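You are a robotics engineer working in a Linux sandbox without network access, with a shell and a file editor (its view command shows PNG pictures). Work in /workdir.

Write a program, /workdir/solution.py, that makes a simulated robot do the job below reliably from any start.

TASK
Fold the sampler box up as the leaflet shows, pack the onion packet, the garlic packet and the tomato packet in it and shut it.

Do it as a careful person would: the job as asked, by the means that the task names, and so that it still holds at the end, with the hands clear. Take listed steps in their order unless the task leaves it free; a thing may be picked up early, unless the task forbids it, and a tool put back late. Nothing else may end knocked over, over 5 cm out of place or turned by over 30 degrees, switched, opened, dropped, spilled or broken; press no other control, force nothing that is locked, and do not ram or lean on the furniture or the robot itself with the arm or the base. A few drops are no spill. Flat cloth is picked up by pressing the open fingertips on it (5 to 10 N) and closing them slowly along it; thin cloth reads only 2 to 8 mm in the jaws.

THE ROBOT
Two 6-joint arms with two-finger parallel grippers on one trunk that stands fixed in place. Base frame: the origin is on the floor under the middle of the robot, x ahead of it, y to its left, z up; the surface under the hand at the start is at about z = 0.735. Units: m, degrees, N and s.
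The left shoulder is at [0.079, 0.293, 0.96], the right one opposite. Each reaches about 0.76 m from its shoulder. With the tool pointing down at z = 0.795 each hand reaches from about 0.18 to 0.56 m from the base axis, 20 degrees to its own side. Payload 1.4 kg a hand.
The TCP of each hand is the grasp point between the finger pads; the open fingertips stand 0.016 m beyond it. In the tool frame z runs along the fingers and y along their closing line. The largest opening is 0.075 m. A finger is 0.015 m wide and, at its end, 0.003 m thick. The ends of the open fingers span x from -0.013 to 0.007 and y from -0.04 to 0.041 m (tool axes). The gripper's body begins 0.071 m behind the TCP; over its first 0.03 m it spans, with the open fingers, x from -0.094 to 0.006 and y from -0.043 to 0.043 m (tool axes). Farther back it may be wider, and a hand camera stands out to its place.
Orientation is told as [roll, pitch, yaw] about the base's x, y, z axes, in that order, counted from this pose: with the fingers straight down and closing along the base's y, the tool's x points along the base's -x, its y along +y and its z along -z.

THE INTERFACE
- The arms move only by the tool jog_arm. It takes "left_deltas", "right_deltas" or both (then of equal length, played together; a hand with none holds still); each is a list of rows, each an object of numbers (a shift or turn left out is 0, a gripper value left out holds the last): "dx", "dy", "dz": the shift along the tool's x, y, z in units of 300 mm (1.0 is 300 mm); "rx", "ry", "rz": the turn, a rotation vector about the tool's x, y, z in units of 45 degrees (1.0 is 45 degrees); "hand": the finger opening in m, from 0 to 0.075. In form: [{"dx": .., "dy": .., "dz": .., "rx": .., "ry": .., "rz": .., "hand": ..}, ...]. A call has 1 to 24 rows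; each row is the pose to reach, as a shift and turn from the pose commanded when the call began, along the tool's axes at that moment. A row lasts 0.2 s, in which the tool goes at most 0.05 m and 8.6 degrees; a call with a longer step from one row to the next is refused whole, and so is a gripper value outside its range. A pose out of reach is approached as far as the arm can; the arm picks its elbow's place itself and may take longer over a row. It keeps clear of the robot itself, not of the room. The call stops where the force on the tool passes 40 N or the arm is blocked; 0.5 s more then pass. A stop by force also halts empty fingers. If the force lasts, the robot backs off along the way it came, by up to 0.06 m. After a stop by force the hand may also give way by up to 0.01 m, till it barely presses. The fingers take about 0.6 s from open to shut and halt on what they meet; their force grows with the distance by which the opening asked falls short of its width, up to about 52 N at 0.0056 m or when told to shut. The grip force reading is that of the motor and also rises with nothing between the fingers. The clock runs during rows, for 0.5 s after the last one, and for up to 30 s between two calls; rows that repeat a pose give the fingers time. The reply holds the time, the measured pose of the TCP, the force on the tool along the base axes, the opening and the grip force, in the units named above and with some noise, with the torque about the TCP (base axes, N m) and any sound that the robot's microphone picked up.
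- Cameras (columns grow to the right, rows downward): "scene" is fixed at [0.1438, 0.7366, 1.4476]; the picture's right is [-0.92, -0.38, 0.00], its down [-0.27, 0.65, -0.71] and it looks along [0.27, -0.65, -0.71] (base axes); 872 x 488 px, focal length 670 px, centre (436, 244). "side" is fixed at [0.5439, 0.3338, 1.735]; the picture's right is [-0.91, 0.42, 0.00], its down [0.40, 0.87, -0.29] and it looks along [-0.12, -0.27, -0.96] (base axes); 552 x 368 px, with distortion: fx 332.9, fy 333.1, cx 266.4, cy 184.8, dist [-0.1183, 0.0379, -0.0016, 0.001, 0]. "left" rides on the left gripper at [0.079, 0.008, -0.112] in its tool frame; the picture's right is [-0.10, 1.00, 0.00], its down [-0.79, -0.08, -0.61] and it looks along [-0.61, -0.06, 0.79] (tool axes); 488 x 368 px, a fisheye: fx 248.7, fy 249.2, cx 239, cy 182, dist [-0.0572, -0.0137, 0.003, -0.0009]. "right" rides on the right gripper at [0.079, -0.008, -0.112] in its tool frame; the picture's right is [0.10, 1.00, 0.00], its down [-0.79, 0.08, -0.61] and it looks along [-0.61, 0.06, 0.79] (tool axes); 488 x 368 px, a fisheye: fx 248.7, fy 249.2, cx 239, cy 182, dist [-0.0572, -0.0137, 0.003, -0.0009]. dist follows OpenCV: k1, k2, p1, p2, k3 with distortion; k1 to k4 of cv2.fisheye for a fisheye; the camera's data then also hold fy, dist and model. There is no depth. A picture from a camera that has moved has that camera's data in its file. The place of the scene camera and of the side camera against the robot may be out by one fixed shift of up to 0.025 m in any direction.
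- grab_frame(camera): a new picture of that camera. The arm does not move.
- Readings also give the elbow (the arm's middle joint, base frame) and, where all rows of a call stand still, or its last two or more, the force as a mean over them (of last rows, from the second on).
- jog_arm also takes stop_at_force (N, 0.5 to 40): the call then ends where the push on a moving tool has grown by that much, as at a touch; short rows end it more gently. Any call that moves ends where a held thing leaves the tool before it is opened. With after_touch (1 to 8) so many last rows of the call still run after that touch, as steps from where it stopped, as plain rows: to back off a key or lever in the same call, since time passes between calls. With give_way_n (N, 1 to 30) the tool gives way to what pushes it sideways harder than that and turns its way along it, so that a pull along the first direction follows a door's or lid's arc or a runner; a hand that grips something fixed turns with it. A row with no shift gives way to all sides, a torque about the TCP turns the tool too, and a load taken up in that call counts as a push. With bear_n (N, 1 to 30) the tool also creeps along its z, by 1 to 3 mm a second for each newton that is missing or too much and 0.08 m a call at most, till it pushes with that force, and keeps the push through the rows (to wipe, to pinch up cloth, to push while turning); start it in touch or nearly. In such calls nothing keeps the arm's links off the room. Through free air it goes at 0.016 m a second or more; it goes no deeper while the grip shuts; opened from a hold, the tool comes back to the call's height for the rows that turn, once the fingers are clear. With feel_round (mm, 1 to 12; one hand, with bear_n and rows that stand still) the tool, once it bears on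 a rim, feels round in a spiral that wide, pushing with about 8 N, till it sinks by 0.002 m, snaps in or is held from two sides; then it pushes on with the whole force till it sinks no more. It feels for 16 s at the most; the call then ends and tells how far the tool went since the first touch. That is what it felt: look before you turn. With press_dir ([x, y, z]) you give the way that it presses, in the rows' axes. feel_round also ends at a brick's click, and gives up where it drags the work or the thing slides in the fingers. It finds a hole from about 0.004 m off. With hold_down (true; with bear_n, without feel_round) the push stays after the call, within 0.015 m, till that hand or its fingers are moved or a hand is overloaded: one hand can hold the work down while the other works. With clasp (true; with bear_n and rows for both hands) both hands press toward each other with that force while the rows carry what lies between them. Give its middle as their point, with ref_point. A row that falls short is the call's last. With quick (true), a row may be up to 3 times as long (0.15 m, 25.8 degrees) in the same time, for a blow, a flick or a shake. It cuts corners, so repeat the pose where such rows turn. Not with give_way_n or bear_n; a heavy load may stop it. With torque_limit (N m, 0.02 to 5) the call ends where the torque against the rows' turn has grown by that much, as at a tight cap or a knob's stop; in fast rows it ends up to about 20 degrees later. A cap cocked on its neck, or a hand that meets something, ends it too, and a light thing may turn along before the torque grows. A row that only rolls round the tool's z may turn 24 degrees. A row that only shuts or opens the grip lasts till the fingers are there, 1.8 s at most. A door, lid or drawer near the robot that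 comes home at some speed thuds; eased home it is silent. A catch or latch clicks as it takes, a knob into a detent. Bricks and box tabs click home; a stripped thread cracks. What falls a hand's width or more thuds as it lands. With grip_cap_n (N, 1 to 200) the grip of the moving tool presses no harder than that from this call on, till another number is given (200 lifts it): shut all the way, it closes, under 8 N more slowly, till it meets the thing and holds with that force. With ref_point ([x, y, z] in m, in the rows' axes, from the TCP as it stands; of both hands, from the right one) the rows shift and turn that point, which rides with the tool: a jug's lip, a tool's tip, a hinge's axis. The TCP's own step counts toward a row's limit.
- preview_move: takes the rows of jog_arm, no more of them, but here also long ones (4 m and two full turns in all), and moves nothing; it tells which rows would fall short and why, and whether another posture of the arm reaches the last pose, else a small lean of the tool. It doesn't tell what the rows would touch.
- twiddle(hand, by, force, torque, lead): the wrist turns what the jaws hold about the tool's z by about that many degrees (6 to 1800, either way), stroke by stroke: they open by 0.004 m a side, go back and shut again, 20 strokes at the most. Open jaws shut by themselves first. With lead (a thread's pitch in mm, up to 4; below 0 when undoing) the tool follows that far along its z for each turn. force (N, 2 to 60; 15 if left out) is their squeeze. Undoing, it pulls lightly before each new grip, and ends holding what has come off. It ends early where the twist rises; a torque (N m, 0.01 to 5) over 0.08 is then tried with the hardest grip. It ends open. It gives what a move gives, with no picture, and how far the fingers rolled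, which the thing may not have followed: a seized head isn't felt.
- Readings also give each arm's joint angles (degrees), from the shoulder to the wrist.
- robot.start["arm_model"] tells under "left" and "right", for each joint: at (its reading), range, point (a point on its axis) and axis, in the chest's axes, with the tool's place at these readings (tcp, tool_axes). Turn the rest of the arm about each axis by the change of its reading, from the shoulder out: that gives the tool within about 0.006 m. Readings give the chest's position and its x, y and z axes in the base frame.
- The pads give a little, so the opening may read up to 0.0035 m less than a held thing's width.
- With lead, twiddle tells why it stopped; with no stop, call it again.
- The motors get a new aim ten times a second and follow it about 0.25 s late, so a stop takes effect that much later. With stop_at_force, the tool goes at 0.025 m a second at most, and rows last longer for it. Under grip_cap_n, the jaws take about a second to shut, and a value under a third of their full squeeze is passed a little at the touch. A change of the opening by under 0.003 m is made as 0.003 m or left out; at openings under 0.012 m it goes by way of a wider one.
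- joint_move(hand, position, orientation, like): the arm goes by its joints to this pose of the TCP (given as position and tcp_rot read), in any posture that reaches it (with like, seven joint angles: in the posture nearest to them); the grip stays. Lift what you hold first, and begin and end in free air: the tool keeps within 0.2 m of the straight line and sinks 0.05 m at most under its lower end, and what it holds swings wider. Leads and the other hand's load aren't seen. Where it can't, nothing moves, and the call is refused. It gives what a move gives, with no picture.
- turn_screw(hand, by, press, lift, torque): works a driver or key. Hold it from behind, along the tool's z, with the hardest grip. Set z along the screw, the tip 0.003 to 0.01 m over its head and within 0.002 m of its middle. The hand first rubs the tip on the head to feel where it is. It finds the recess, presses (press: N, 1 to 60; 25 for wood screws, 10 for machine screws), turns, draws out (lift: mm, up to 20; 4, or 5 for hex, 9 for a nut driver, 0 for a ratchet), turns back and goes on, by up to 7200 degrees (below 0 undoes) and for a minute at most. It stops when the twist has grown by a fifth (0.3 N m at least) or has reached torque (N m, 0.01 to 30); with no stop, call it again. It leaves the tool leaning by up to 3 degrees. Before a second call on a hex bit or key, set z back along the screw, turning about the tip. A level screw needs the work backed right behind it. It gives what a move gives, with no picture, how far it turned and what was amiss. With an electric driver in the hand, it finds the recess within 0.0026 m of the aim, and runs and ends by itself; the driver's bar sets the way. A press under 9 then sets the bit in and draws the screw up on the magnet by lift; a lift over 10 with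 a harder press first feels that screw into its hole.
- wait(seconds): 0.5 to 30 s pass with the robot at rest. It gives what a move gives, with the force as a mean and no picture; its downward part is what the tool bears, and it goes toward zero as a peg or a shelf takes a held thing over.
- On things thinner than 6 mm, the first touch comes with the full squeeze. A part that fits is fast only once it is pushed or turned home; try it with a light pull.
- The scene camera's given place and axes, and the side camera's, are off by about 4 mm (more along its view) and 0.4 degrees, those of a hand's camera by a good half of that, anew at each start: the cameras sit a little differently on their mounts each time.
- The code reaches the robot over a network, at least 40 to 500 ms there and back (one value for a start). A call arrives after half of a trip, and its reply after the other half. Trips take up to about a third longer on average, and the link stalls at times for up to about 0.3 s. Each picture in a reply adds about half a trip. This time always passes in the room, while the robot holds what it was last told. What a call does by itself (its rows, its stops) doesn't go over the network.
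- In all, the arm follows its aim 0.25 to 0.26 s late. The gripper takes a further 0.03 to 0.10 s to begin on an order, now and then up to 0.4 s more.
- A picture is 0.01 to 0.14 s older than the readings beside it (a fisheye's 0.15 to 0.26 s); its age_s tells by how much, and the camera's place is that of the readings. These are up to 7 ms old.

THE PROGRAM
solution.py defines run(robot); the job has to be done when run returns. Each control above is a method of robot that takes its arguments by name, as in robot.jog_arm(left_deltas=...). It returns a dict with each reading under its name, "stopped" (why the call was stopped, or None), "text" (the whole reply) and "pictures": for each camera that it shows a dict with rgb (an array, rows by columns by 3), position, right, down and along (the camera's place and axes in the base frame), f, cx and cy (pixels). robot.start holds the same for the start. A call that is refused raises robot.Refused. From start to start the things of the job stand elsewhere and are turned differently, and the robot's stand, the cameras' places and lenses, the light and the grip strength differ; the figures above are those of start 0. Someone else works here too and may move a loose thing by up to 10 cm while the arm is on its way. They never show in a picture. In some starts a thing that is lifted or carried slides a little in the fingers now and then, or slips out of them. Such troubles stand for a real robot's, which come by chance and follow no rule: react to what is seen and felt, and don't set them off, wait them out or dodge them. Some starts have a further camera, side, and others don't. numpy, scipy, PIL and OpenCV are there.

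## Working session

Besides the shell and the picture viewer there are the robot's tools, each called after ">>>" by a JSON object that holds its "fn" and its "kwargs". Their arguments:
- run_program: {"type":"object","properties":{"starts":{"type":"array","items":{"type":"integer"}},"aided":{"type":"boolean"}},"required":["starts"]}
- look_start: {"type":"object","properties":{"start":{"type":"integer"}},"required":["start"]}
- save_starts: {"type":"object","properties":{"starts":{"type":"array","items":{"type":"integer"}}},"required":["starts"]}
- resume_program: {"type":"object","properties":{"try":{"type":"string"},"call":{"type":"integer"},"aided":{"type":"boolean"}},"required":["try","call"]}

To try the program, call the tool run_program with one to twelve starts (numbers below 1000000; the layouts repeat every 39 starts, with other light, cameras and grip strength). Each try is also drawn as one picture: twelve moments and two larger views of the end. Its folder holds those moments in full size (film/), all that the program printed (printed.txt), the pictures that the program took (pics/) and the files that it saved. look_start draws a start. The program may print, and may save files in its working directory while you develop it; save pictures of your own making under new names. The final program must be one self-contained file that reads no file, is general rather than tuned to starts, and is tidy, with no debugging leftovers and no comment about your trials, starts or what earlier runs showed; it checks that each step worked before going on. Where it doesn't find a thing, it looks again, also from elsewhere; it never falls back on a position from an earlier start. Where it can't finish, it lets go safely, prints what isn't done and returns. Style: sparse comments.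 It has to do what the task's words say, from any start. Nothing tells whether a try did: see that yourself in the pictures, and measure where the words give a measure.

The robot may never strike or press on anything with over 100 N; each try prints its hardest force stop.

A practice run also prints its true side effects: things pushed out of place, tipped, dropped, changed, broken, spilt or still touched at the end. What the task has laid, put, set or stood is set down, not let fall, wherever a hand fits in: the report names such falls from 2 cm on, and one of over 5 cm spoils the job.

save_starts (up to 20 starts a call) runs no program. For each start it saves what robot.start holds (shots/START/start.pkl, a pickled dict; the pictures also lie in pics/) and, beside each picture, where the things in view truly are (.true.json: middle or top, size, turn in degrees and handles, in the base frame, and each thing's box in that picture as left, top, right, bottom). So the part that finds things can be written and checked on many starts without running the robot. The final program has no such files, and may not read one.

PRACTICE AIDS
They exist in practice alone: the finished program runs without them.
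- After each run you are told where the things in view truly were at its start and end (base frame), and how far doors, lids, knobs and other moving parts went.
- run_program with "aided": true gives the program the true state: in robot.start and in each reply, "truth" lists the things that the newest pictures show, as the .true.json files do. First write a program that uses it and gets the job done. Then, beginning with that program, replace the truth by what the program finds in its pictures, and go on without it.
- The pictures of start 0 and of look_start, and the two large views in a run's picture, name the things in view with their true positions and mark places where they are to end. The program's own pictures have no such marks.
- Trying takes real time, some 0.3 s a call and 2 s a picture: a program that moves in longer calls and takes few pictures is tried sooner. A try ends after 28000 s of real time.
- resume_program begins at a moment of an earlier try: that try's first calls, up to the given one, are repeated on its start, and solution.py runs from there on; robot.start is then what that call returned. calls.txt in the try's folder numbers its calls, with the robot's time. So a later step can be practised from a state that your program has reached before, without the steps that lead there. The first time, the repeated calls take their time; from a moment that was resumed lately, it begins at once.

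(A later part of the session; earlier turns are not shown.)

```bash
cd /workdir/dev; ls; wc -l *.py; cat a_core.py
```

```text
a_core.py
b_box.py
c_reach.py
cal0.py
d_moves.py
devlib.py
e_job.py
kin0.py
kin1.py
last.sh
lay.py
mk.sh
mont.py
off.py
p1.py
t1.py
t2.py
t3.py
t4.py
t5.py
t6.py
templ.py
top.py
v0.py
x.py
x1.py
x2.py
x3.py
x4.py
x5.py
  371 a_core.py
  282 b_box.py
   96 c_reach.py
   22 cal0.py
   88 d_moves.py
   69 devlib.py
  222 e_job.py
   46 kin0.py
   14 kin1.py
   18 lay.py
    7 mont.py
   27 off.py
   15 p1.py
    8 t1.py
   19 t2.py
    4 t3.py
   11 t4.py
    9 t5.py
   15 t6.py
   39 templ.py
   14 top.py
   51 v0.py
   70 x.py
   21 x1.py
   38 x2.py
   27 x3.py
   19 x4.py
   28 x5.py
 1650 total
"""Fold the sampler box, pack the three packets in it and shut it."""
import heapq
from functools import lru_cache

import numpy as np
import cv2
from scipy.ndimage import map_coordinates
from scipy.spatial.transform import Rotation as Rot

TABLE = 0.735
HANDS = ('left', 'right')
DOWN = np.diag([-1.0, 1.0, -1.0])
JOINTS = [0, 1, 3, 4, 5, 6]
EX, EY, EZ = np.eye(3)
STIFFNESS = np.array([80.0, 80, 80, 10, 10, 10])
TIP = np.array([0, 0, 0.016])


class Trouble(Exception):
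    pass


# ---------------------------------------------------------------- geometry

def unit(v):
    v = np.asarray(v, float)
    return v / (np.linalg.norm(v, axis=-1, keepdims=True) + 1e-12)


def skew(v):
    return np.array([[0, -v[2], v[1]], [v[2], 0, -v[0]], [-v[1], v[0], 0.0]])


def expm(w):
    a = np.sqrt(w[0] ** 2 + w[1] ** 2 + w[2] ** 2)
    if a < 1e-12:
        return np.eye(3)
    k = skew(w) / a
    return np.eye(3) + np.sin(a) * k + (1 - np.cos(a)) * k @ k


def logm(R):
    v = np.array([R[2, 1] - R[1, 2], R[0, 2] - R[2, 0], R[1, 0] - R[0, 1]]) / 2
    s, c = np.linalg.norm(v), (np.trace(R) - 1) / 2
    if c < -0.99:
        return Rot.from_matrix(R).as_rotvec()
    return v if s < 1e-9 else v * np.arctan2(s, c) / s


def rot(axis, degrees):
    return expm(unit(axis) * np.radians(degrees))


def pose(R=None, p=(0, 0, 0)):
    T = np.eye(4)
    if R is not None:
        T[:3, :3] = R
    T[:3, 3] = p
    return T


def inv(T):
    return pose(T[:3, :3].T, -T[:3, :3].T @ T[:3, 3])


def carry(T, P):
    return np.asarray(P) @ T[:3, :3].T + T[:3, 3]


def about(point, axis, degrees):
    R = rot(axis, degrees)
    return pose(R, point - R @ point)


def shifted(T, d):
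    return pose(T[:3, :3], T[:3, 3] + d)


def blend(A, B, s):
    return pose(expm(s * logm(B[:3, :3] @ A[:3, :3].T)) @ A[:3, :3], A[:3, 3] + s * (B[:3, 3] - A[:3, 3]))


def gap(A, B):
    return np.linalg.norm(A[:3, 3] - B[:3, 3]), np.degrees(np.linalg.norm(logm(A[:3, :3].T @ B[:3, :3])))


def wrap(degrees):
    return (degrees + 180) % 360 - 180


def mm(*v):
    return np.array(v, float) / 1000


def axes(along, side):
    """Tool axes with the fingers pointing along `along` and tool x as near to `side` as may be."""
    z = unit(along)
    x = unit(np.asarray(side, float) - z * np.dot(side, z))
    return np.column_stack([x, np.cross(z, x), z])


# ---------------------------------------------------------------- arms

class Way:
    """A point of a path: tool pose, opening, the force to exert at the tool's point `at`, the box as it will be."""

    def __init__(self, T, jaw=0.0, force=(0, 0, 0), box=None, at=TIP, speed=None):
        self.T, self.jaw, self.force, self.box, self.at, self.speed = T, jaw, np.array(force, float), box, at, speed
        self.wrench = np.r_[force, np.cross(T[:3, :3] @ at, force)]

    def but(self, **changes):
        return Way(**{**{k: v for k, v in vars(self).items() if k != 'wrench'}, **changes})

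    def free(self, shift=(0, 0, 0)):
        return Way(shifted(self.T, shift), self.jaw, box=self.box)

    def back(self, distance):
        return self.free(distance * unit(EZ - self.T[:3, 2]))


class Arm:
    """Kinematics of one arm, its commanded pose and what is known of its errors."""

    def __init__(self, name, start):
        model, chest = start['arm_model'][name], np.array(start['chest position'])
        self.name = name
        self.at = np.radians(model['at'])[JOINTS]
        self.limits = np.radians(model['range'])[JOINTS]
        self.points = np.array(model['point'])[JOINTS] + chest
        self.axes = unit(np.array(model['axis'])[JOINTS])
        self.home = pose(Rot.from_matrix(np.array(model['tool_axes']).T).as_matrix(), np.array(model['tcp']) + chest)
        self.offset, self.seat = np.zeros(6), np.eye(4)
        self.lag = np.radians([[-0.27, -1.05, -1.1, -0.75, -0.65, -0.6], [0.27, 1.05, 0.7, 0.7, 0.65, 0.65]])
        self.read(start)
        self.let_go()

    def read(self, reply):
        n = self.name
        self.seen = pose(Rot.from_euler('xyz', reply[n + '_tcp_rot'], degrees=True).as_matrix() @ DOWN, reply[n + '_position'])
        coarse = np.radians(reply[n + '_joint angles'])[JOINTS]
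        self.q = (coarse + self.ik(self.seen, coarse)[0]) / 2
        self.opening = reply[n + '_opening']
        self.force = np.array(reply.get(n + '_mean force', reply[n + '_force']))

    def fk(self, q, jacobian=False):
        R, t, A, P = np.eye(3), np.zeros(3), [], []
        for axis, point, turn in zip(self.axes, self.points, q - self.at):
            A.append(R @ axis)
            P.append(R @ point + t)
            R = R @ expm(axis * turn)
            t = P[-1] - R @ point
        T = pose(R, t) @ self.home
        if not jacobian:
            return T
        A, D = np.array(A).T, (T[:3, 3] - np.array(P)).T
        return T, np.vstack([A[[1, 2, 0]] * D[[2, 0, 1]] - A[[2, 0, 1]] * D[[1, 2, 0]], A])

    def ik(self, T, q):
        for _ in range(40):
            now, J = self.fk(q, True)
            e = np.r_[T[:3, 3] - now[:3, 3], logm(T[:3, :3] @ now[:3, :3].T)]
            if np.abs(e).max() < 2e-5:
                return q, True
            step = np.linalg.solve(J.T @ J + 1e-5 * np.eye(6), J.T @ e)
            q = q + step * min(1, 0.4 / np.abs(step).max())
        return q, False

    def joints_for(self, T, q):
        q, ok = self.ik(T, q + self.offset)
        return q - self.offset, ok

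    def room(self, q):
        return np.degrees(np.minimum(q - self.limits[:, 0], self.limits[:, 1] - q).min())

    @property
    def tool(self):
        return self.fk(self.q + self.offset)

    @property
    def goal(self):
        return self.fk(self.q_goal + self.offset)

    def lead(self, way):
        return np.where(way > 0, self.lag[1], -self.lag[0]) * way

    def row(self, T):
        D = inv(self.cmd) @ T
        return dict(zip(('dx', 'dy', 'dz', 'rx', 'ry', 'rz'), np.r_[D[:3, 3] / 0.3, logm(D[:3, :3]) * 4 / np.pi].tolist()))

    def let_go(self):
        """After a call that was cut short the command is about where the arm stands."""
        self.cmd, self.q_cmd, self.q_goal, self.synced = self.seen, self.q, self.q, False
        self.way, self.wrench, self.jaw = np.zeros(6), np.zeros(6), self.opening

    def sag(self, q, wrench):
        return self.fk(q, True)[1].T @ wrench / STIFFNESS if wrench.any() else 0


class Rig:
    """Moves both arms along paths, leading each joint by the lag that its friction causes."""

    def __init__(self, robot):
        self.robot = robot
        self.arms = {h: Arm(h, robot.start) for h in HANDS}
        self.cameras = [c for c in ('scene', 'side') if c in robot.start['pictures']]
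        self.places = {}

    def take(self, reply):
        self.reply = reply
        for arm in self.arms.values():
            arm.read(reply)
        return reply

    def jump(self, hand, T):
        """An absolute move, after which the commanded pose is known again."""
        arm = self.arms[hand]
        q, _ = arm.joints_for(T, arm.q)
        cmd = arm.fk(q)
        angles = Rot.from_matrix(cmd[:3, :3] @ DOWN).as_euler('xyz', degrees=True)
        self.take(self.robot.joint_move(hand=hand, position=cmd[:3, 3].tolist(), orientation=angles.tolist()))
        arm.cmd, arm.q_cmd, arm.q_goal, arm.wrench, arm.synced = cmd, q, q, np.zeros(6), True
        arm.way = np.clip((q - arm.q) / arm.lag[1], -1, 1)

    def send(self, rows, **options):
        """rows: for each hand a list of (joint command, opening)."""
        count = max(len(r) for r in rows.values())
        rows = {h: r + [r[-1]] * (count - len(r)) for h, r in rows.items()}
        last = {h: (self.arms[h].q_cmd, self.arms[h].cmd) for h in rows}
        steps = {h: [] for h in rows}
        for i in range(count):
            gaps = [gap(last[h][1], self.arms[h].fk(rows[h][i][0])) for h in rows]
            n = int(max(max(d / 0.045, a / 7.8) for d, a in gaps)) + 1
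            for h in rows:
                q0, (q1, jaw) = last[h][0], rows[h][i]
                for k in range(1, n + 1):
                    q = q0 + (q1 - q0) * k / n
                    steps[h].append((q, self.arms[h].fk(q), jaw))
                last[h] = steps[h][-1][:2]
        for i in range(0, len(steps[next(iter(rows))]), 24):
            call = {}
            for h in rows:
                arm, call[h + '_deltas'] = self.arms[h], []
                for q, T, jaw in steps[h][i:i + 24]:
                    row = arm.row(T)
                    if abs(jaw - arm.jaw) > 1e-6:
                        row['hand'] = arm.jaw = float(np.clip(jaw, 0, 0.075))
                    call[h + '_deltas'].append(row)
                arm.q_cmd, arm.cmd = q, T
            reply = self.take(self.robot.jog_arm(**call, **options))
            amiss = reply['stopped'] or next((line for line in reply['text'].splitlines() if 'out of reach' in line), None)
            if amiss:
                for h in rows:
                    self.arms[h].let_go()
                raise Trouble(amiss)

    def move(self, speed=0.12, turn=35, **paths):
        """Follow equally long lists of Ways, with one hand or both."""
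        last = {h: Way(self.arms[h].goal, self.arms[h].jaw, self.arms[h].wrench[:3]) for h in paths}
        for h in paths:
            last[h].wrench = self.arms[h].wrench
        q, steps = {h: self.arms[h].q_goal for h in paths}, {h: [] for h in paths}
        for ways in zip(*paths.values()):
            ways, seconds = dict(zip(paths, ways)), 0.1
            for h, way in ways.items():
                d, a = gap(last[h].T, way.T)
                d += np.linalg.norm(way.force - last[h].force) / 500
                seconds = max(seconds, d / (way.speed or speed), a / turn, abs(way.jaw - last[h].jaw) / 0.08)
            n = int(seconds * 5 + 0.99)
            for h, way in ways.items():
                arm, old = self.arms[h], last[h]
                for s in np.arange(1, n + 1) / n:
                    q[h], ok = arm.joints_for(blend(old.T, way.T, s), q[h])
                    if not ok or arm.room(q[h]) < 0:
                        raise Trouble('the %s arm cannot reach %s' % (h, np.round(way.T[:3, 3], 3)))
                    steps[h].append((q[h], old.jaw + (way.jaw - old.jaw) * s, old.wrench + (way.wrench - old.wrench) * s))
            last = ways
        self.follow(steps)

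    def allowed(self, **paths):
        """Whether the robot would go through these Ways without falling short."""
        call = {}
        for h, ways in paths.items():
            arm, q, call[h + '_deltas'] = self.arms[h], self.arms[h].q_goal, []
            for way in ways[:24]:
                q, _ = arm.joints_for(way.T, q)
                call[h + '_deltas'].append(arm.row(arm.fk(q + arm.sag(q, 1.15 * way.wrench))))
        return 'would fall short' not in self.robot.preview_move(**call)['text']

    def follow(self, steps):
        """steps: for each hand a list of (joint angles, opening, wrench to exert)."""
        rows = {}
        for h in steps:
            arm, rows[h] = self.arms[h], []
            for q, jaw, wrench in steps[h]:
                arm.way = np.clip(arm.way + (q - arm.q_goal) / np.radians(0.12), -1, 1)
                rows[h].append((q + arm.lead(arm.way) + arm.sag(q, wrench), jaw))
                arm.q_goal, arm.wrench = q, wrench
            rows[h].append(rows[h][-1])
        self.send(rows)

    def grip(self, hand, opening, **options):
        self.send({hand: [(self.arms[hand].q_cmd, opening)] * 2}, **options)

    def rest(self, seconds):
        self.take(self.robot.wait(seconds=seconds))

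    def picture(self, camera):
        cam = Camera(self.robot.grab_frame(camera=camera)['pictures'][camera], self.arms.get(camera))
        cam.T = self.places.get(camera, cam.T)
        cam.links = np.vstack([limb(arm, arm.tool, 0)[1][:7] for arm in self.arms.values() if arm is not cam.arm])
        return cam


# ---------------------------------------------------------------- cameras

class Camera:
    def __init__(self, shot, arm=None):
        self.rgb, self.arm = shot['rgb'], arm
        self.lens = {k: shot.get(k) for k in ('f', 'fy', 'cx', 'cy', 'dist', 'model')}
        R = Rot.from_matrix(np.column_stack([shot['right'], shot['down'], shot['along']])).as_matrix()
        self.T = pose(R, shot['position'])
        if arm is not None:
            self.mount = arm.seat @ inv(arm.seen) @ self.T
            self.q, self.T = arm.q, arm.tool @ self.mount
        self.filtered, self.links = None, []

    def pivot(self):
        return self.T[:3, 3] if self.arm is None else (self.T @ inv(self.mount))[:3, 3]

    def inside(self, u):
        height, width = self.rgb.shape[:2]
        ok = (u[..., 0] > 4) & (u[..., 0] < width - 5) & (u[..., 1] > 4) & (u[..., 1] < height - 5)
        if self.lens['model'] == 'fisheye':
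            ok &= np.hypot(u[..., 0] - self.lens['cx'], u[..., 1] - self.lens['cy']) < 0.93 * self.lens['f']
        return ok

    def layers(self):
        """Log pictures of red over blue and of brightness; also finds the table's tint and what counts as dark."""
        if self.filtered is None:
            logs = np.log(cv2.GaussianBlur(self.rgb.astype(np.float32), (0, 0), 0.7) + 4)
            self.filtered = warm, light = logs[..., 0] - logs[..., 2], logs.mean(-1)
            u = self.project(np.mgrid[0.3:0.75:0.01, -0.35:0.6:0.01, TABLE:TABLE + 0.5].reshape(3, -1).T)
            col, row = u[self.inside(u)].astype(int).T
            if len(col) < 50:
                row, col = np.mgrid[50:300:10, 100:400:10].reshape(2, -1)
            self.dark = np.percentile(light[row, col], 75) - 0.95
            self.neutral = np.percentile(warm[row, col][light[row, col] > self.dark + 0.3], 15) + 0.02
            for *centre, radius in self.links:
                depth = (centre - self.T[:3, 3]) @ self.T[:3, 2]
                if depth > 0.1:
                    cv2.circle(light, tuple(map(int, self.project(centre))), int(1.1 * self.lens['f'] * radius / depth), 0, -1)
        return self.filtered

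    def project(self, P):
        x, y, z = np.moveaxis((np.asarray(P) - self.T[:3, 3]) @ self.T[:3, :3], -1, 0)
        lens = self.lens
        if lens['model'] == 'fisheye':
            r = np.hypot(x, y) + 1e-12
            t, k = np.minimum(np.arctan2(r, z), 1.5), lens['dist']
            t2 = t * t
            g = t * (1 + t2 * (k[0] + t2 * (k[1] + t2 * (k[2] + t2 * k[3])))) / r
            u, v = x * g, y * g
        else:
            z = np.maximum(z, 0.01)
            u, v = np.clip(x / z, -1.5, 1.5), np.clip(y / z, -1.5, 1.5)
            if lens['dist'] is not None:
                k1, k2, p1, p2, k3 = lens['dist']
                r2 = u * u + v * v
                g = 1 + r2 * (k1 + r2 * (k2 + r2 * k3))
                u, v = u * g + 2 * p1 * u * v + p2 * (r2 + 2 * u * u), v * g + p1 * (r2 + 2 * v * v) + 2 * p2 * u * v
        return np.stack([lens['f'] * u + lens['cx'], (lens['fy'] or lens['f']) * v + lens['cy']], -1)
```

```bash
cd /workdir/dev; cat b_box.py
```

```text
# ---------------------------------------------------------------- the box

HALF = 0.0015
SIDES = {'left': -1, 'right': 1}


class Panel:
    """A convex piece of the blank. Box axes: x to its right side, y to its lid, origin in the floor's middle."""

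    def __init__(self, outline, parent=None, hinge=(0, 0), out=(0, 1)):
        V = np.array(outline, float) / 1000
        if np.sum(V[:, 0] * np.roll(V[:, 1], -1) - V[:, 1] * np.roll(V[:, 0], -1)) < 0:
            V = V[::-1]
        self.V = np.c_[V, np.zeros(len(V))]
        self.normals = np.cross(unit(np.roll(self.V, -1, 0) - self.V), EZ)
        self.bounds = (self.normals * self.V).sum(1)
        self.parent, self.hinge, self.out = parent, mm(*hinge, 0), np.array([*out, 0.0])
        self.axis = np.cross(self.out, EZ)
        self.depth = ((self.V - self.hinge) @ self.out).max()
        points, normals = [], []
        for a, b, n in zip(self.V, np.roll(self.V, -1, 0), self.normals):
            count = int(np.linalg.norm(b - a) / 0.005)
            points += [a + (b - a) * (k + 0.5) / count for k in range(count)]
            normals += [n] * count
        self.rim, self.rim_normals = np.array(points), np.array(normals)
        grid = np.mgrid[-0.15:0.15:0.012, -0.18:0.29:0.012, 0:1].reshape(3, -1).T
        self.cloud = np.vstack([self.V, self.rim, grid[self.outside(grid) < -0.004]])

    def outside(self, P):
        return (P @ self.normals.T - self.bounds).max(-1)


def both(half):
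    return half + [(-x, y) for x, y in half[::-1]]


def blank():
    panels = {
        'floor': Panel(both([(96.5, -69), (96.5, 69)])),
        'front wall': Panel(both([(96.5, -116), (96.5, -69)]), 'floor', (0, -69), (0, -1)),
        'wall top': Panel(both([(94, -123), (94, -116)]), 'front wall', (0, -116), (0, -1)),
        'inner wall': Panel(both([(91, -168), (93.5, -123)]), 'wall top', (0, -123), (0, -1)),
        'back wall': Panel(both([(96.5, 69), (96.5, 116)]), 'floor', (0, 69)),
        'lid': Panel(both([(92.3, 116), (92.3, 244)]), 'back wall', (0, 116)),
        'lid flap': Panel(both([(86.5, 244), (76, 282.5)]), 'lid', (0, 244)),
    }
    for side, s in SIDES.items():
        def add(name, outline, parent, hinge, out):
            panels[side + name] = Panel([(s * x, y) for x, y in outline], parent, (s * hinge[0], hinge[1]), (s * out[0], out[1]))
        add(' side', [(96.5, -65.7), (143.5, -65.7), (143.5, 65.7), (96.5, 65.7)], 'floor', (96.5, 0), (1, 0))
        add(' front ear', [(99.5, -65.7), (141.5, -65.7), (141.5, -105), (131, -125), (99.5, -125)], side + ' side', (120, -65.7), (0, -1))
        add(' back ear', [(99.5, 65.7), (141.5, 65.7), (141.5, 99), (131, 119), (99.5, 119)], side + ' side', (120, 65.7), (0, 1))
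        add(' lid wing', [(92.3, 237), (131, 221), (131, 165), (122, 147), (112, 135), (103, 127), (92.3, 122)], 'lid', (92.3, 190), (1, 0))
    return panels


PANELS = blank()
NAMES = list(PANELS)
RIM = np.vstack([p.rim for p in PANELS.values()])
RIM_NORMALS = np.vstack([p.rim_normals for p in PANELS.values()])
RIM_OWNER = np.concatenate([[i] * len(p.rim) for i, p in enumerate(PANELS.values())])
TABS = (np.abs(np.abs(RIM[:, 0]) - 0.0525) < 0.018) & (RIM[:, 1] < -0.1679)
RIM[TABS, 1] -= 0.003


def lineage(name):
    return [] if name is None else [name] + lineage(PANELS[name].parent)


MOVED_BY = {n: np.array([n in lineage(m) for m in NAMES]) for n in NAMES}


class Box:
    """Where the box lies and how far each crease is bent, in degrees."""

    def __init__(self, T, angles=None):
        self.T, self.angles = T, dict(angles or dict.fromkeys(NAMES[1:], 0.0))
        self.frames = {'floor': T}
        for name in NAMES[1:]:
            p = PANELS[name]
            self.frames[name] = self.frames[p.parent] @ about(p.hinge, p.axis, self.angles[name])
        self.stack = np.array([self.frames[n] for n in NAMES])

    @staticmethod
    def lying(x, y, yaw, angles=None):
        return Box(pose(rot(EZ, yaw), (x, y, TABLE + HALF)), angles)

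    @property
    def place(self):
        return np.array([*self.T[:2, 3], np.degrees(np.arctan2(self.T[1, 0], self.T[0, 0]))])

    def bent(self, changes):
        return Box(self.T, {**self.angles, **changes})

    def crease(self, name):
        """Axes at a crease, fixed to the parent: x along it, y out over the unbent panel, z up from it."""
        p = PANELS[name]
        return self.frames[p.parent] @ pose(np.column_stack([p.axis, p.out, EZ]), p.hinge)

    def cloud(self, names=NAMES):
        return np.vstack([carry(self.frames[n], PANELS[n].cloud) for n in names])

    def cast(self, eye, P):
        """How far beyond each point the ray from the eye meets each panel, inf for a miss."""
        rays = P - eye
        length = np.linalg.norm(rays, axis=1)
        hits = np.full((len(NAMES), len(P)), np.inf)
        for i, name in enumerate(NAMES):
            F = self.frames[name]
            o, d = (eye - F[:3, 3]) @ F[:3, :3], rays @ F[:3, :3]
            s = -o[2] / np.where(np.abs(d[:, 2]) < 1e-9, 1e-9, d[:, 2])
            met = (s > 0) & (PANELS[name].outside(o + s[:, None] * d) < 0.0005)
            hits[i, met] = ((s - 1) * length)[met]
        return hits


# ---------------------------------------------------------------- seeing the box

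class Edges:
    """The edges of the box that a camera should see, and what its picture has across them."""

    def __init__(self, cam, box, only=None):
        pick = np.ones(len(RIM), bool) if only is None else only[RIM_OWNER]
        owner, eye = RIM_OWNER[pick], cam.T[:3, 3]
        F = box.stack[owner]
        P = np.einsum('nij,nj->ni', F[:, :3, :3], RIM[pick]) + F[:, :3, 3]
        out, face = np.einsum('nij,nj->ni', F[:, :3, :3], RIM_NORMALS[pick]), F[:, :3, 2]
        along = np.cross(face, out)
        across = unit(np.cross(along, P - eye))
        across *= np.sign((across * out).sum(1))[:, None]
        P = P + face * (HALF * np.sign((across * face).sum(1)))[:, None]
        far = np.linalg.norm(P - eye, axis=1)
        u = cam.project(P)
        t = cam.project(P + along * 1e-3) - u
        n = unit(t[:, ::-1] * [1, -1])
        n *= np.sign(((cam.project(P + across * 1e-3) - u) * n).sum(1))[:, None]
        own = np.arange(len(NAMES))[:, None] == owner
        front = np.where(own, np.inf, box.cast(eye, P)).min(0)
        step = np.maximum(far * 3.5 / cam.lens['f'], 0.004)
        behind = np.where(own, np.inf, box.cast(eye, P + across * step[:, None])).min(0)
        stepped = (behind > 0.012) & (P[:, 2] > TABLE + 0.01)
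        keep = (front > -0.004) & (np.isinf(behind) | stepped) & cam.inside(u)
        keep &= np.linalg.norm(t, axis=1) > 0.2 * cam.lens['f'] * 1e-3 / far
        self.cam, self.P, self.u, self.n = cam, P[keep], u[keep], n[keep]
        self.owner, self.free = owner[keep], np.isinf(behind)[keep]

    def search(self, reach):
        """For each edge point the offset in pixels of the best edge within reach, its strength, and if it is in view."""
        s = np.arange(-reach - 1.5, reach + 1.6, 0.5)
        at = self.u[:, None] + s[None, :, None] * self.n[:, None]
        warm, light = (map_coordinates(layer, [at[..., 1], at[..., 0]], order=1) for layer in self.cam.layers())
        clear = np.minimum(light[:, :-6], light[:, 6:]) > self.cam.dark
        colour = (warm[:, 1:-5] - warm[:, 5:-1]) / 0.2
        shade = np.abs(light[:, 2:-4] - light[:, 4:-2]) / 0.1 * (np.minimum(warm[:, :-6], warm[:, 6:]) > self.cam.neutral + 0.25)
        response = np.where(self.free[:, None], colour, shade) * clear
        best = (response * (1 - 0.3 * (s[3:-3] / (reach + 1)) ** 2)).argmax(1)
        rows, k = np.arange(len(best)), np.clip(best, 1, response.shape[1] - 2)
        a, b, c = response[rows, k - 1], response[rows, k], response[rows, k + 1]
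        fine = np.clip(0.5 * (a - c) / np.minimum(a - 2 * b + c, -1e-6), -1, 1)
        return s[3:-3][k] + 0.5 * fine, response[rows, best], clear[:, clear.shape[1] // 2]

    def rates(self):
        """Pixels across each edge per metre of motion of its point."""
        return np.stack([((self.cam.project(self.P + e * 1e-4) - self.u) * self.n).sum(1) / 1e-4 for e in np.eye(3)], 1)


def support(cams, box, only=None, reach=1.5):
    """Evidence for a state of the box: edges found where they should be, less those missing in plain view."""
    found = seen = 0
    for cam in cams:
        edges = Edges(cam, box, only)
        if len(edges.u):
            _, strength, clear = edges.search(reach)
            weight = np.where(edges.free, 1, 0.6) * clear
            found, seen = found + (weight * np.clip(strength, 0, 1)).sum(), seen + weight.sum()
    return found, seen


def fit(cams, box, loose=(), reaches=(8, 5, 3, 2), sway=(0.002, 0.007), arms=(), slide=0.02):
    """Refine the box's place and its loose creases, and the joint offsets and camera seats of `arms`.
    Each hand camera may also be out by about `sway` (m, rad). Gives the box and the edge points that agree."""
    n = 3 + len(loose)
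    spread = [slide, slide, slide * 6] + [0.2] * len(loose)
    for cam in cams:
        spread += np.repeat((0.015, 0.007) if cam.arm is None and arms else sway, 3).tolist()
    spread += ([0.03] * 6 + [0.002] * 3 + [0.004] * 3) * len(arms)
    prior, total, agree = 1 / np.array(spread) ** 2, np.zeros(len(spread)), np.zeros(len(NAMES))
    twists, first = np.zeros((len(cams), 6, len(prior))), n + 6 * len(cams)
    for i, cam in enumerate(cams):
        twists[i, :, n + 6 * i:n + 6 * i + 6] = np.eye(6)
        if cam.arm in arms:
            (T, J), k = cam.arm.fk(cam.q + cam.arm.offset, True), first + 12 * arms.index(cam.arm)
            R = T[:3, :3]
            twists[i, :, k:k + 12] = np.c_[J, np.block([[R, R @ skew(cam.mount[:3, 3])], [0 * R, R]])]
    for reach in reaches:
        rows, offsets, weights, owners = [], [], [], []
        for cam, twist in zip(cams, twists):
            edges = Edges(cam, box)
            if not len(edges.u):
                continue
            offset, strength, _ = edges.search(reach)
            g = edges.rates()
            A = -np.c_[g, np.cross(edges.P - cam.pivot(), g)] @ twist
            A[:, :2], A[:, 2] = g[:, :2], (g * np.cross(EZ, edges.P - box.T[:3, 3])).sum(1)
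            for k, name in enumerate(loose):
                C = box.crease(name)
                A[:, 3 + k] = (g * np.cross(C[:3, 0], edges.P - C[:3, 3])).sum(1) * MOVED_BY[name][edges.owner]
            rows.append(A)
            offsets.append(offset)
            weights.append((strength > 0.5) * np.where(edges.free, 1, 0.25))
            owners.append(edges.owner)
        if not rows:
            break
        A, y, w0, owner = np.vstack(rows), np.concatenate(offsets), np.concatenate(weights), np.concatenate(owners)
        w = w0
        for scale in np.geomspace(reach, max(0.7, reach / 5), 6):
            x = np.linalg.solve(A.T @ (A * w[:, None]) + np.diag(prior), A.T @ (w * y) - prior * total)
            w = w0 / (1 + ((y - A @ x) / scale) ** 2) ** 2
        total += x
        agree = np.bincount(owner[w > 0.3 * w0 + 1e-9], minlength=len(NAMES))
        angles = {**box.angles, **{name: box.angles[name] + np.degrees(x[3 + k]) for k, name in enumerate(loose)}}
        box = Box.lying(*(box.place + [x[0], x[1], np.degrees(x[2])]), angles)
        for cam, twist in zip(cams, twists):
            d, p = twist @ x, cam.pivot()
            cam.T = pose(expm(d[3:]), p + d[:3] - expm(d[3:]) @ p) @ cam.T
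    for i, arm in enumerate(arms):
        d = total[first + 12 * i:first + 12 * i + 12]
        p = next(cam.mount[:3, 3] for cam in cams if cam.arm is arm)
        arm.offset, arm.seat = arm.offset + d[:6], pose(expm(d[9:]), p + d[6:9] - expm(d[9:]) @ p) @ arm.seat
    return box, agree


def sweep(cams, box, name, low, high, step=2.5):
    """The angle of one crease that the pictures bear out best, and the evidence for it."""
    scores = []
    for angle in np.arange(low, high + 0.1, step):
        found, seen = support(cams, box.bent({name: angle}), MOVED_BY[name], 2)
        scores.append((found - 0.45 * seen, angle))
    score, angle = max(scores)
    return float(angle), score


class Plan:
    """The table top as seen from above, 4 mm to the cell."""
    CELL, X0, Y0 = 0.004, -0.05, -0.75
    X, Y = np.meshgrid(X0 + CELL * np.arange(260), Y0 + CELL * np.arange(400), indexing='ij')

    @classmethod
    def view(cls, cam, height=HALF):
        u = cam.project(np.stack([cls.X, cls.Y, np.full_like(cls.X, TABLE + height)], -1)).astype(np.float32)
        warm, light = (cv2.remap(layer, u[..., 0], u[..., 1], cv2.INTER_LINEAR) for layer in cam.layers())
        return warm - cam.neutral, cam.inside(u) & (light > cam.dark)

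    @classmethod
    def cells(cls, P):
        return (np.asarray(P)[..., :2] - [cls.X0, cls.Y0]) / cls.CELL


def locate(cams, box, yaws, radius):
    """Coarse search for the card's outline within a radius of where the box is thought to be."""
    maps = []
    for cam in cams:
        warm, valid = Plan.view(cam)
        maps.append(np.pad(np.clip((warm - 0.33) / 0.12, -1, 1) * valid, 90).astype(np.float32))
    near = np.hypot(Plan.X - box.T[0, 3], Plan.Y - box.T[1, 3]) < radius
    best = (-np.inf, box)
    for yaw in yaws:
        turned, score = Box.lying(*box.place[:2], yaw, box.angles), 0
        for cam, brown in zip(cams, maps):
            eye, shape = cam.T[:3, 3], np.zeros((181, 181), np.uint8)
            for name in NAMES:
                V = carry(turned.frames[name], PANELS[name].V)
                V = eye + (V - eye) * ((eye[2] - TABLE) / np.maximum(eye[2] - V[:, 2], 0.03))[:, None]
                cv2.fillConvexPoly(shape, np.int32(((V - turned.T[:3, 3])[:, 1::-1] / Plan.CELL + 90) * 16), 1, shift=4)
            ring = cv2.dilate(shape, np.ones((11, 11), np.uint8)) - shape
            score = score + cv2.matchTemplate(brown, shape.astype(np.float32) - 1.5 * ring.astype(np.float32), cv2.TM_CCORR) / shape.sum()
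        i = np.unravel_index(np.where(near, score, -9).argmax(), near.shape)
        if score[i] > best[0]:
            best = (score[i], Box.lying(Plan.X[i], Plan.Y[i], yaw, box.angles))
    return best[1], best[0]
```

```bash
cd /workdir/dev; cat c_reach.py d_moves.py
```

```text
# ---------------------------------------------------------------- reach and clearance

WRIST = mm(-43.7, 0, -166.5)
BODY = np.array([(-18, 22, -88, 28), (-18, -22, -88, 28), (-70, 22, -88, 30), (-70, -22, -88, 30), (-44, 0, -118, 36),
                 (-44, 0, -160, 38), (8, 0, -128, 16), (34, 0, -126, 15), (58, 0, -124, 15), (85, 0, -122, 23)]) / 1000
ARM_RADII = np.array([45, 45, 50, 42, 42, 42, 47, 45, 44]) / 1000
STAND_FRONT, STAND_TOP = 0.162, 0.9


@lru_cache(maxsize=256)
def skin(jaw, finger=0):
    """Points on one finger (1 or -1, by its side in y) or on both, in tool axes."""
    z = np.r_[16:-14:-2.0, -14:-67:-4.0]
    back, thick = np.interp(z, [-60, -42, 16], [-94, -55, -6]), np.interp(z, [-65, -15, 16], [25, 8, 3])
    return np.vstack([np.c_[7 + (back - 7) * u, s * (500 * jaw + thick * v), z]
                      for s in ([finger] if finger else [-1, 1]) for u, v in ((0, 0), (0, 1), (0.5, 1), (1, 1), (1, 0))]) / 1000


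def balls(jaw):
    """The hand as spheres: centres in tool axes, and radii."""
    finger = np.array([(0, 2, 8, 9), (-8, 3, -9, 16), (-19, 7, -33, 24), (-16, 12, -58, 24), (-58, 12, -56, 27)]) / 1000
    return np.vstack([BODY, finger + [0, jaw / 2, 0, 0], finger * [1, -1, 1, 1] - [0, jaw / 2, 0, 0]])


def posture(arm, T):
    """Closed-form joint angles for tool poses T[..., 4, 4], the degrees to spare, and sphere centres along the arm."""
    side = 1 if arm.name == 'right' else -1
    X, Z, W = T[..., :3, 0], T[..., :3, 2], T[..., :3, 3] + T[..., :3, :3] @ WRIST
    foot = np.array([*arm.points[0, :2], arm.points[1, 2]])
    azimuth = np.arctan2(W[..., 1] - foot[1], W[..., 0] - foot[0])
    u = np.stack([np.cos(azimuth), np.sin(azimuth), 0 * azimuth], -1)

    def towards(angle):
        return u * np.sin(angle)[..., None] + EZ * np.cos(angle)[..., None]
    pitch = np.arctan2((Z * u).sum(-1), Z[..., 2]) % (2 * np.pi)
    swing = np.arccos(np.clip(side * (Z * np.cross(EZ, u)).sum(-1), -1, 1))
    n = towards(pitch - np.pi / 2)
    roll = side * np.arctan2(-(np.cross(n, X) * Z).sum(-1), -(n * X).sum(-1))
    S, K = foot + 0.02 * u, W - 0.0739 * towards(pitch)
    r, h = ((K - S) * u).sum(-1), (K - S)[..., 2]
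    a, b = 0.264, 0.2522
    cos = (r * r + h * h - a * a - b * b) / (2 * a * b)
    bend = np.arccos(np.clip(cos, -1, 1))
    lift = np.arctan2(r, h) - np.arctan2(b * np.sin(bend), a + b * np.cos(bend))
    elbow = bend + np.radians(13.76)
    q = np.stack([side * azimuth, lift, elbow, pitch - lift - elbow, swing, roll], -1)
    spare = np.degrees(np.minimum(q - arm.limits[:, 0], arm.limits[:, 1] - q).min(-1))
    spare = np.minimum(spare, np.degrees(bend) - 22 - 100 * np.maximum(cos - 1, 0))
    spare = np.minimum(spare, 68 - np.abs(np.degrees(swing) - 90))
    E = S + a * towards(lift)
    chain = [S + (E - S) * k / 3 for k in (1, 2, 3)] + [E + (K - E) * k / 4 for k in (1, 2, 3, 4)] + [W, W + 0.05 * n]
    return q, spare, np.stack(chain, -2)


def limb(arm, T, jaw):
    """Degrees to spare, and spheres (x, y, z, radius) that cover the arm and its hand, for poses T[..., 4, 4]."""
    _, spare, chain = posture(arm, T)
    hand = balls(jaw)
    centres = np.concatenate([chain, hand[:, :3] @ np.swapaxes(T[..., :3, :3], -1, -2) + T[..., None, :3, 3]], -2)
    radii = np.broadcast_to(np.r_[ARM_RADII, hand[:, 3]], centres.shape[:-1])
    stand = (np.maximum(centres[..., 0] - STAND_FRONT, centres[..., 2] - STAND_TOP) - radii)[..., 6:].min(-1)
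    return np.minimum(spare, 4 + 800 * stand), np.concatenate([centres, radii[..., None]], -1)


def commanded(arm, way):
    """The pose that has to be asked for to exert a Way's force."""
    q = posture(arm, way.T)[0]
    return arm.fk(q + arm.sag(q, way.wrench)) if way.wrench.any() else way.T


def apart(A, B):
    """Least distance between two sets of spheres."""
    a, b = A[..., :3], B[..., :3]
    square = (a * a).sum(-1)[..., :, None] + (b * b).sum(-1)[..., None, :] - 2 * a @ np.swapaxes(b, -1, -2)
    return (np.sqrt(np.maximum(square, 0)) - A[..., :, None, 3] - B[..., None, :, 3]).min((-1, -2))


def off_card(box, P, radii=0, skip=()):
    """Least distance of points P[..., n, 3] from the box's panels."""
    best = np.full(P.shape[:-2], 1.0)
    for name in NAMES:
        if name not in skip:
            F = box.frames[name]
            local = (P - F[:3, 3]) @ F[:3, :3]
            d = np.hypot(np.maximum(PANELS[name].outside(local), 0), local[..., 2]) - HALF - radii
            best = np.minimum(best, d.min(-1))
    return best


def hand_off_card(box, T, jaw, skip=(), touch=()):
    """Clearance of a hand from the card. The fingers may meet the panels in `touch`, nothing counts against `skip`."""
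    def placed(P):
        return P @ np.swapaxes(T[..., :3, :3], -1, -2) + T[..., None, :3, 3]
    return np.minimum(off_card(box, placed(skin(jaw)), 0.001, (*skip, *touch)), off_card(box, placed(BODY[:, :3]), BODY[:, 3], skip))


# ---------------------------------------------------------------- strokes

def leaning(frame, yaw, out=0, side=0):
    """Tool axes for fingers that point down a frame's z, with the hand leaning toward its y and its x."""
    turn = np.radians(yaw)
    return frame[:3, :3] @ axes([-np.tan(np.radians(side)), -np.tan(np.radians(out)), -1], [np.cos(turn), np.sin(turn), 0])


def tipped(R, point, local=TIP):
    return pose(R, point - R @ local)


def standing(R, point, jaw=0.0):
    """Tool pose with the fingertips over a point and the lowest of them at its height."""
    T = tipped(R, point)
    return shifted(T, EZ * (point[2] - carry(T, skin(jaw))[:, 2].min()))


def fingertip(jaw, finger):
    return TIP + EY * finger * jaw / 2


def against(box, name, R, aim, jaw=0.0, finger=0):
    """Tool pose with the fingertip near `aim` and the finger just touching a panel's outer face; the point of touch."""
    F, T, S = box.frames[name], tipped(R, aim, fingertip(jaw, finger)), skin(jaw, finger)
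    P = carry(inv(F) @ T, S)
    depth = np.where(PANELS[name].outside(P) < 0.001, P[:, 2], -1)
    if depth.max() == -1:
        return shifted(T, -F[:3, 2] * HALF), fingertip(jaw, finger)
    return shifted(T, -F[:3, 2] * (HALF + depth.max())), S[depth > depth.max() - 0.001].mean(0)


def radial(C, angle):
    """Along a panel bent by that angle at crease C, and the way that it moves."""
    c, s = np.cos(np.radians(angle)), np.sin(np.radians(angle))
    return C[:3, :3] @ [0, c, s], C[:3, :3] @ [0, -s, c]


def pry(box, name, R, spot, depth, strength, jaw, finger):
    """Press a finger's pad on a lying panel's edge toward its crease, and lift the edge by friction."""
    C = box.crease(name)
    root, tip = carry(C, [spot, 0, 0]), fingertip(jaw, finger)
    floor = TABLE - (skin(jaw, finger) @ R[2]).min()

    def way(angle, beyond, inward, upward, speed=None):
        e, _ = radial(C, angle)
        T = tipped(R, root + e * (depth + beyond), tip)
        T[2, 3] = floor + depth * e[2]
        return Way(T, jaw, upward * EZ - inward * C[:3, 1], box.bent({name: angle}), tip, speed)
    down = way(0, 0.008, 0, -2.5, 0.015)
    ways = [down.free(0.006 * EZ), down, way(0, 0, 2, -3, 0.025), way(0, 0, 11 * strength, -3)]
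    return ways + [way(a, 0, h * strength, v * strength) for a, h, v in ((3, 11, 5), (12, 11, 4), (21, 10, 2.5), (30, 8, 1.5), (40, 6, 1))]


def swing(box, name, R, spot, angles, radii, forces, jaw=0.0, finger=0):
    """Push a panel round its crease."""
    C, ways = box.crease(name), []
    for angle, radius, force in zip(angles, radii, forces):
        e, m = radial(C, angle)
        bent = box.bent({name: angle})
        T, at = against(bent, name, R, carry(C, [spot, 0, 0]) + e * radius, jaw, finger)
        ways.append(Way(T, jaw, m * force, bent, at))
    return ways


def raise_panel(box, name, R, spot, top, jaw=0.075):
    depth, finger = PANELS[name].depth, int(np.sign(R[:, 1] @ box.crease(name)[:3, 1]))
    angles = np.linspace(55, top, 10)
    radii = depth * np.interp(angles, [45, 80], [1, 0.72])
    forces = np.interp(angles, [55, 160], [0.11, 0.14]) / radii
    return pry(box, name, R, spot, depth, 1, jaw, finger) + swing(box, name, R, spot, angles, radii, forces, jaw, finger)


def turn_ear(box, name, first, last, top):
    """The finger starts low and leaning back, lest it push the side over and dig the ear into the card."""
    side, ways = PANELS[name].parent, []
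    for angle in np.linspace(-18, top, 13):
        bent = box.bent({name: angle, side: box.angles[side] + np.interp(angle, [-10, 10, 60, 130], [0, 8, 4, -3])})
        C = bent.crease(name)
        e, m = radial(C, angle)
        aim = C[:3, 3] + e * np.interp(angle, [40, 110], [PANELS[name].depth - 0.011, 0.038])
        aim += C[:3, 0] * (TABLE + np.interp(angle, [40, 110], [0.012, 0.019]) - aim[2]) / C[2, 0]
        R = blend(pose(first), pose(last), np.clip((angle - 40) / 80, 0, 1))[:3, :3]
        T, at = against(bent, name, R, aim)
        ways.append(Way(T, 0, m * np.interp(angle, [-5, 10, 150], [0, 1.2, 1.0]), bent if angle > 0 else box, at))
    return ways
```

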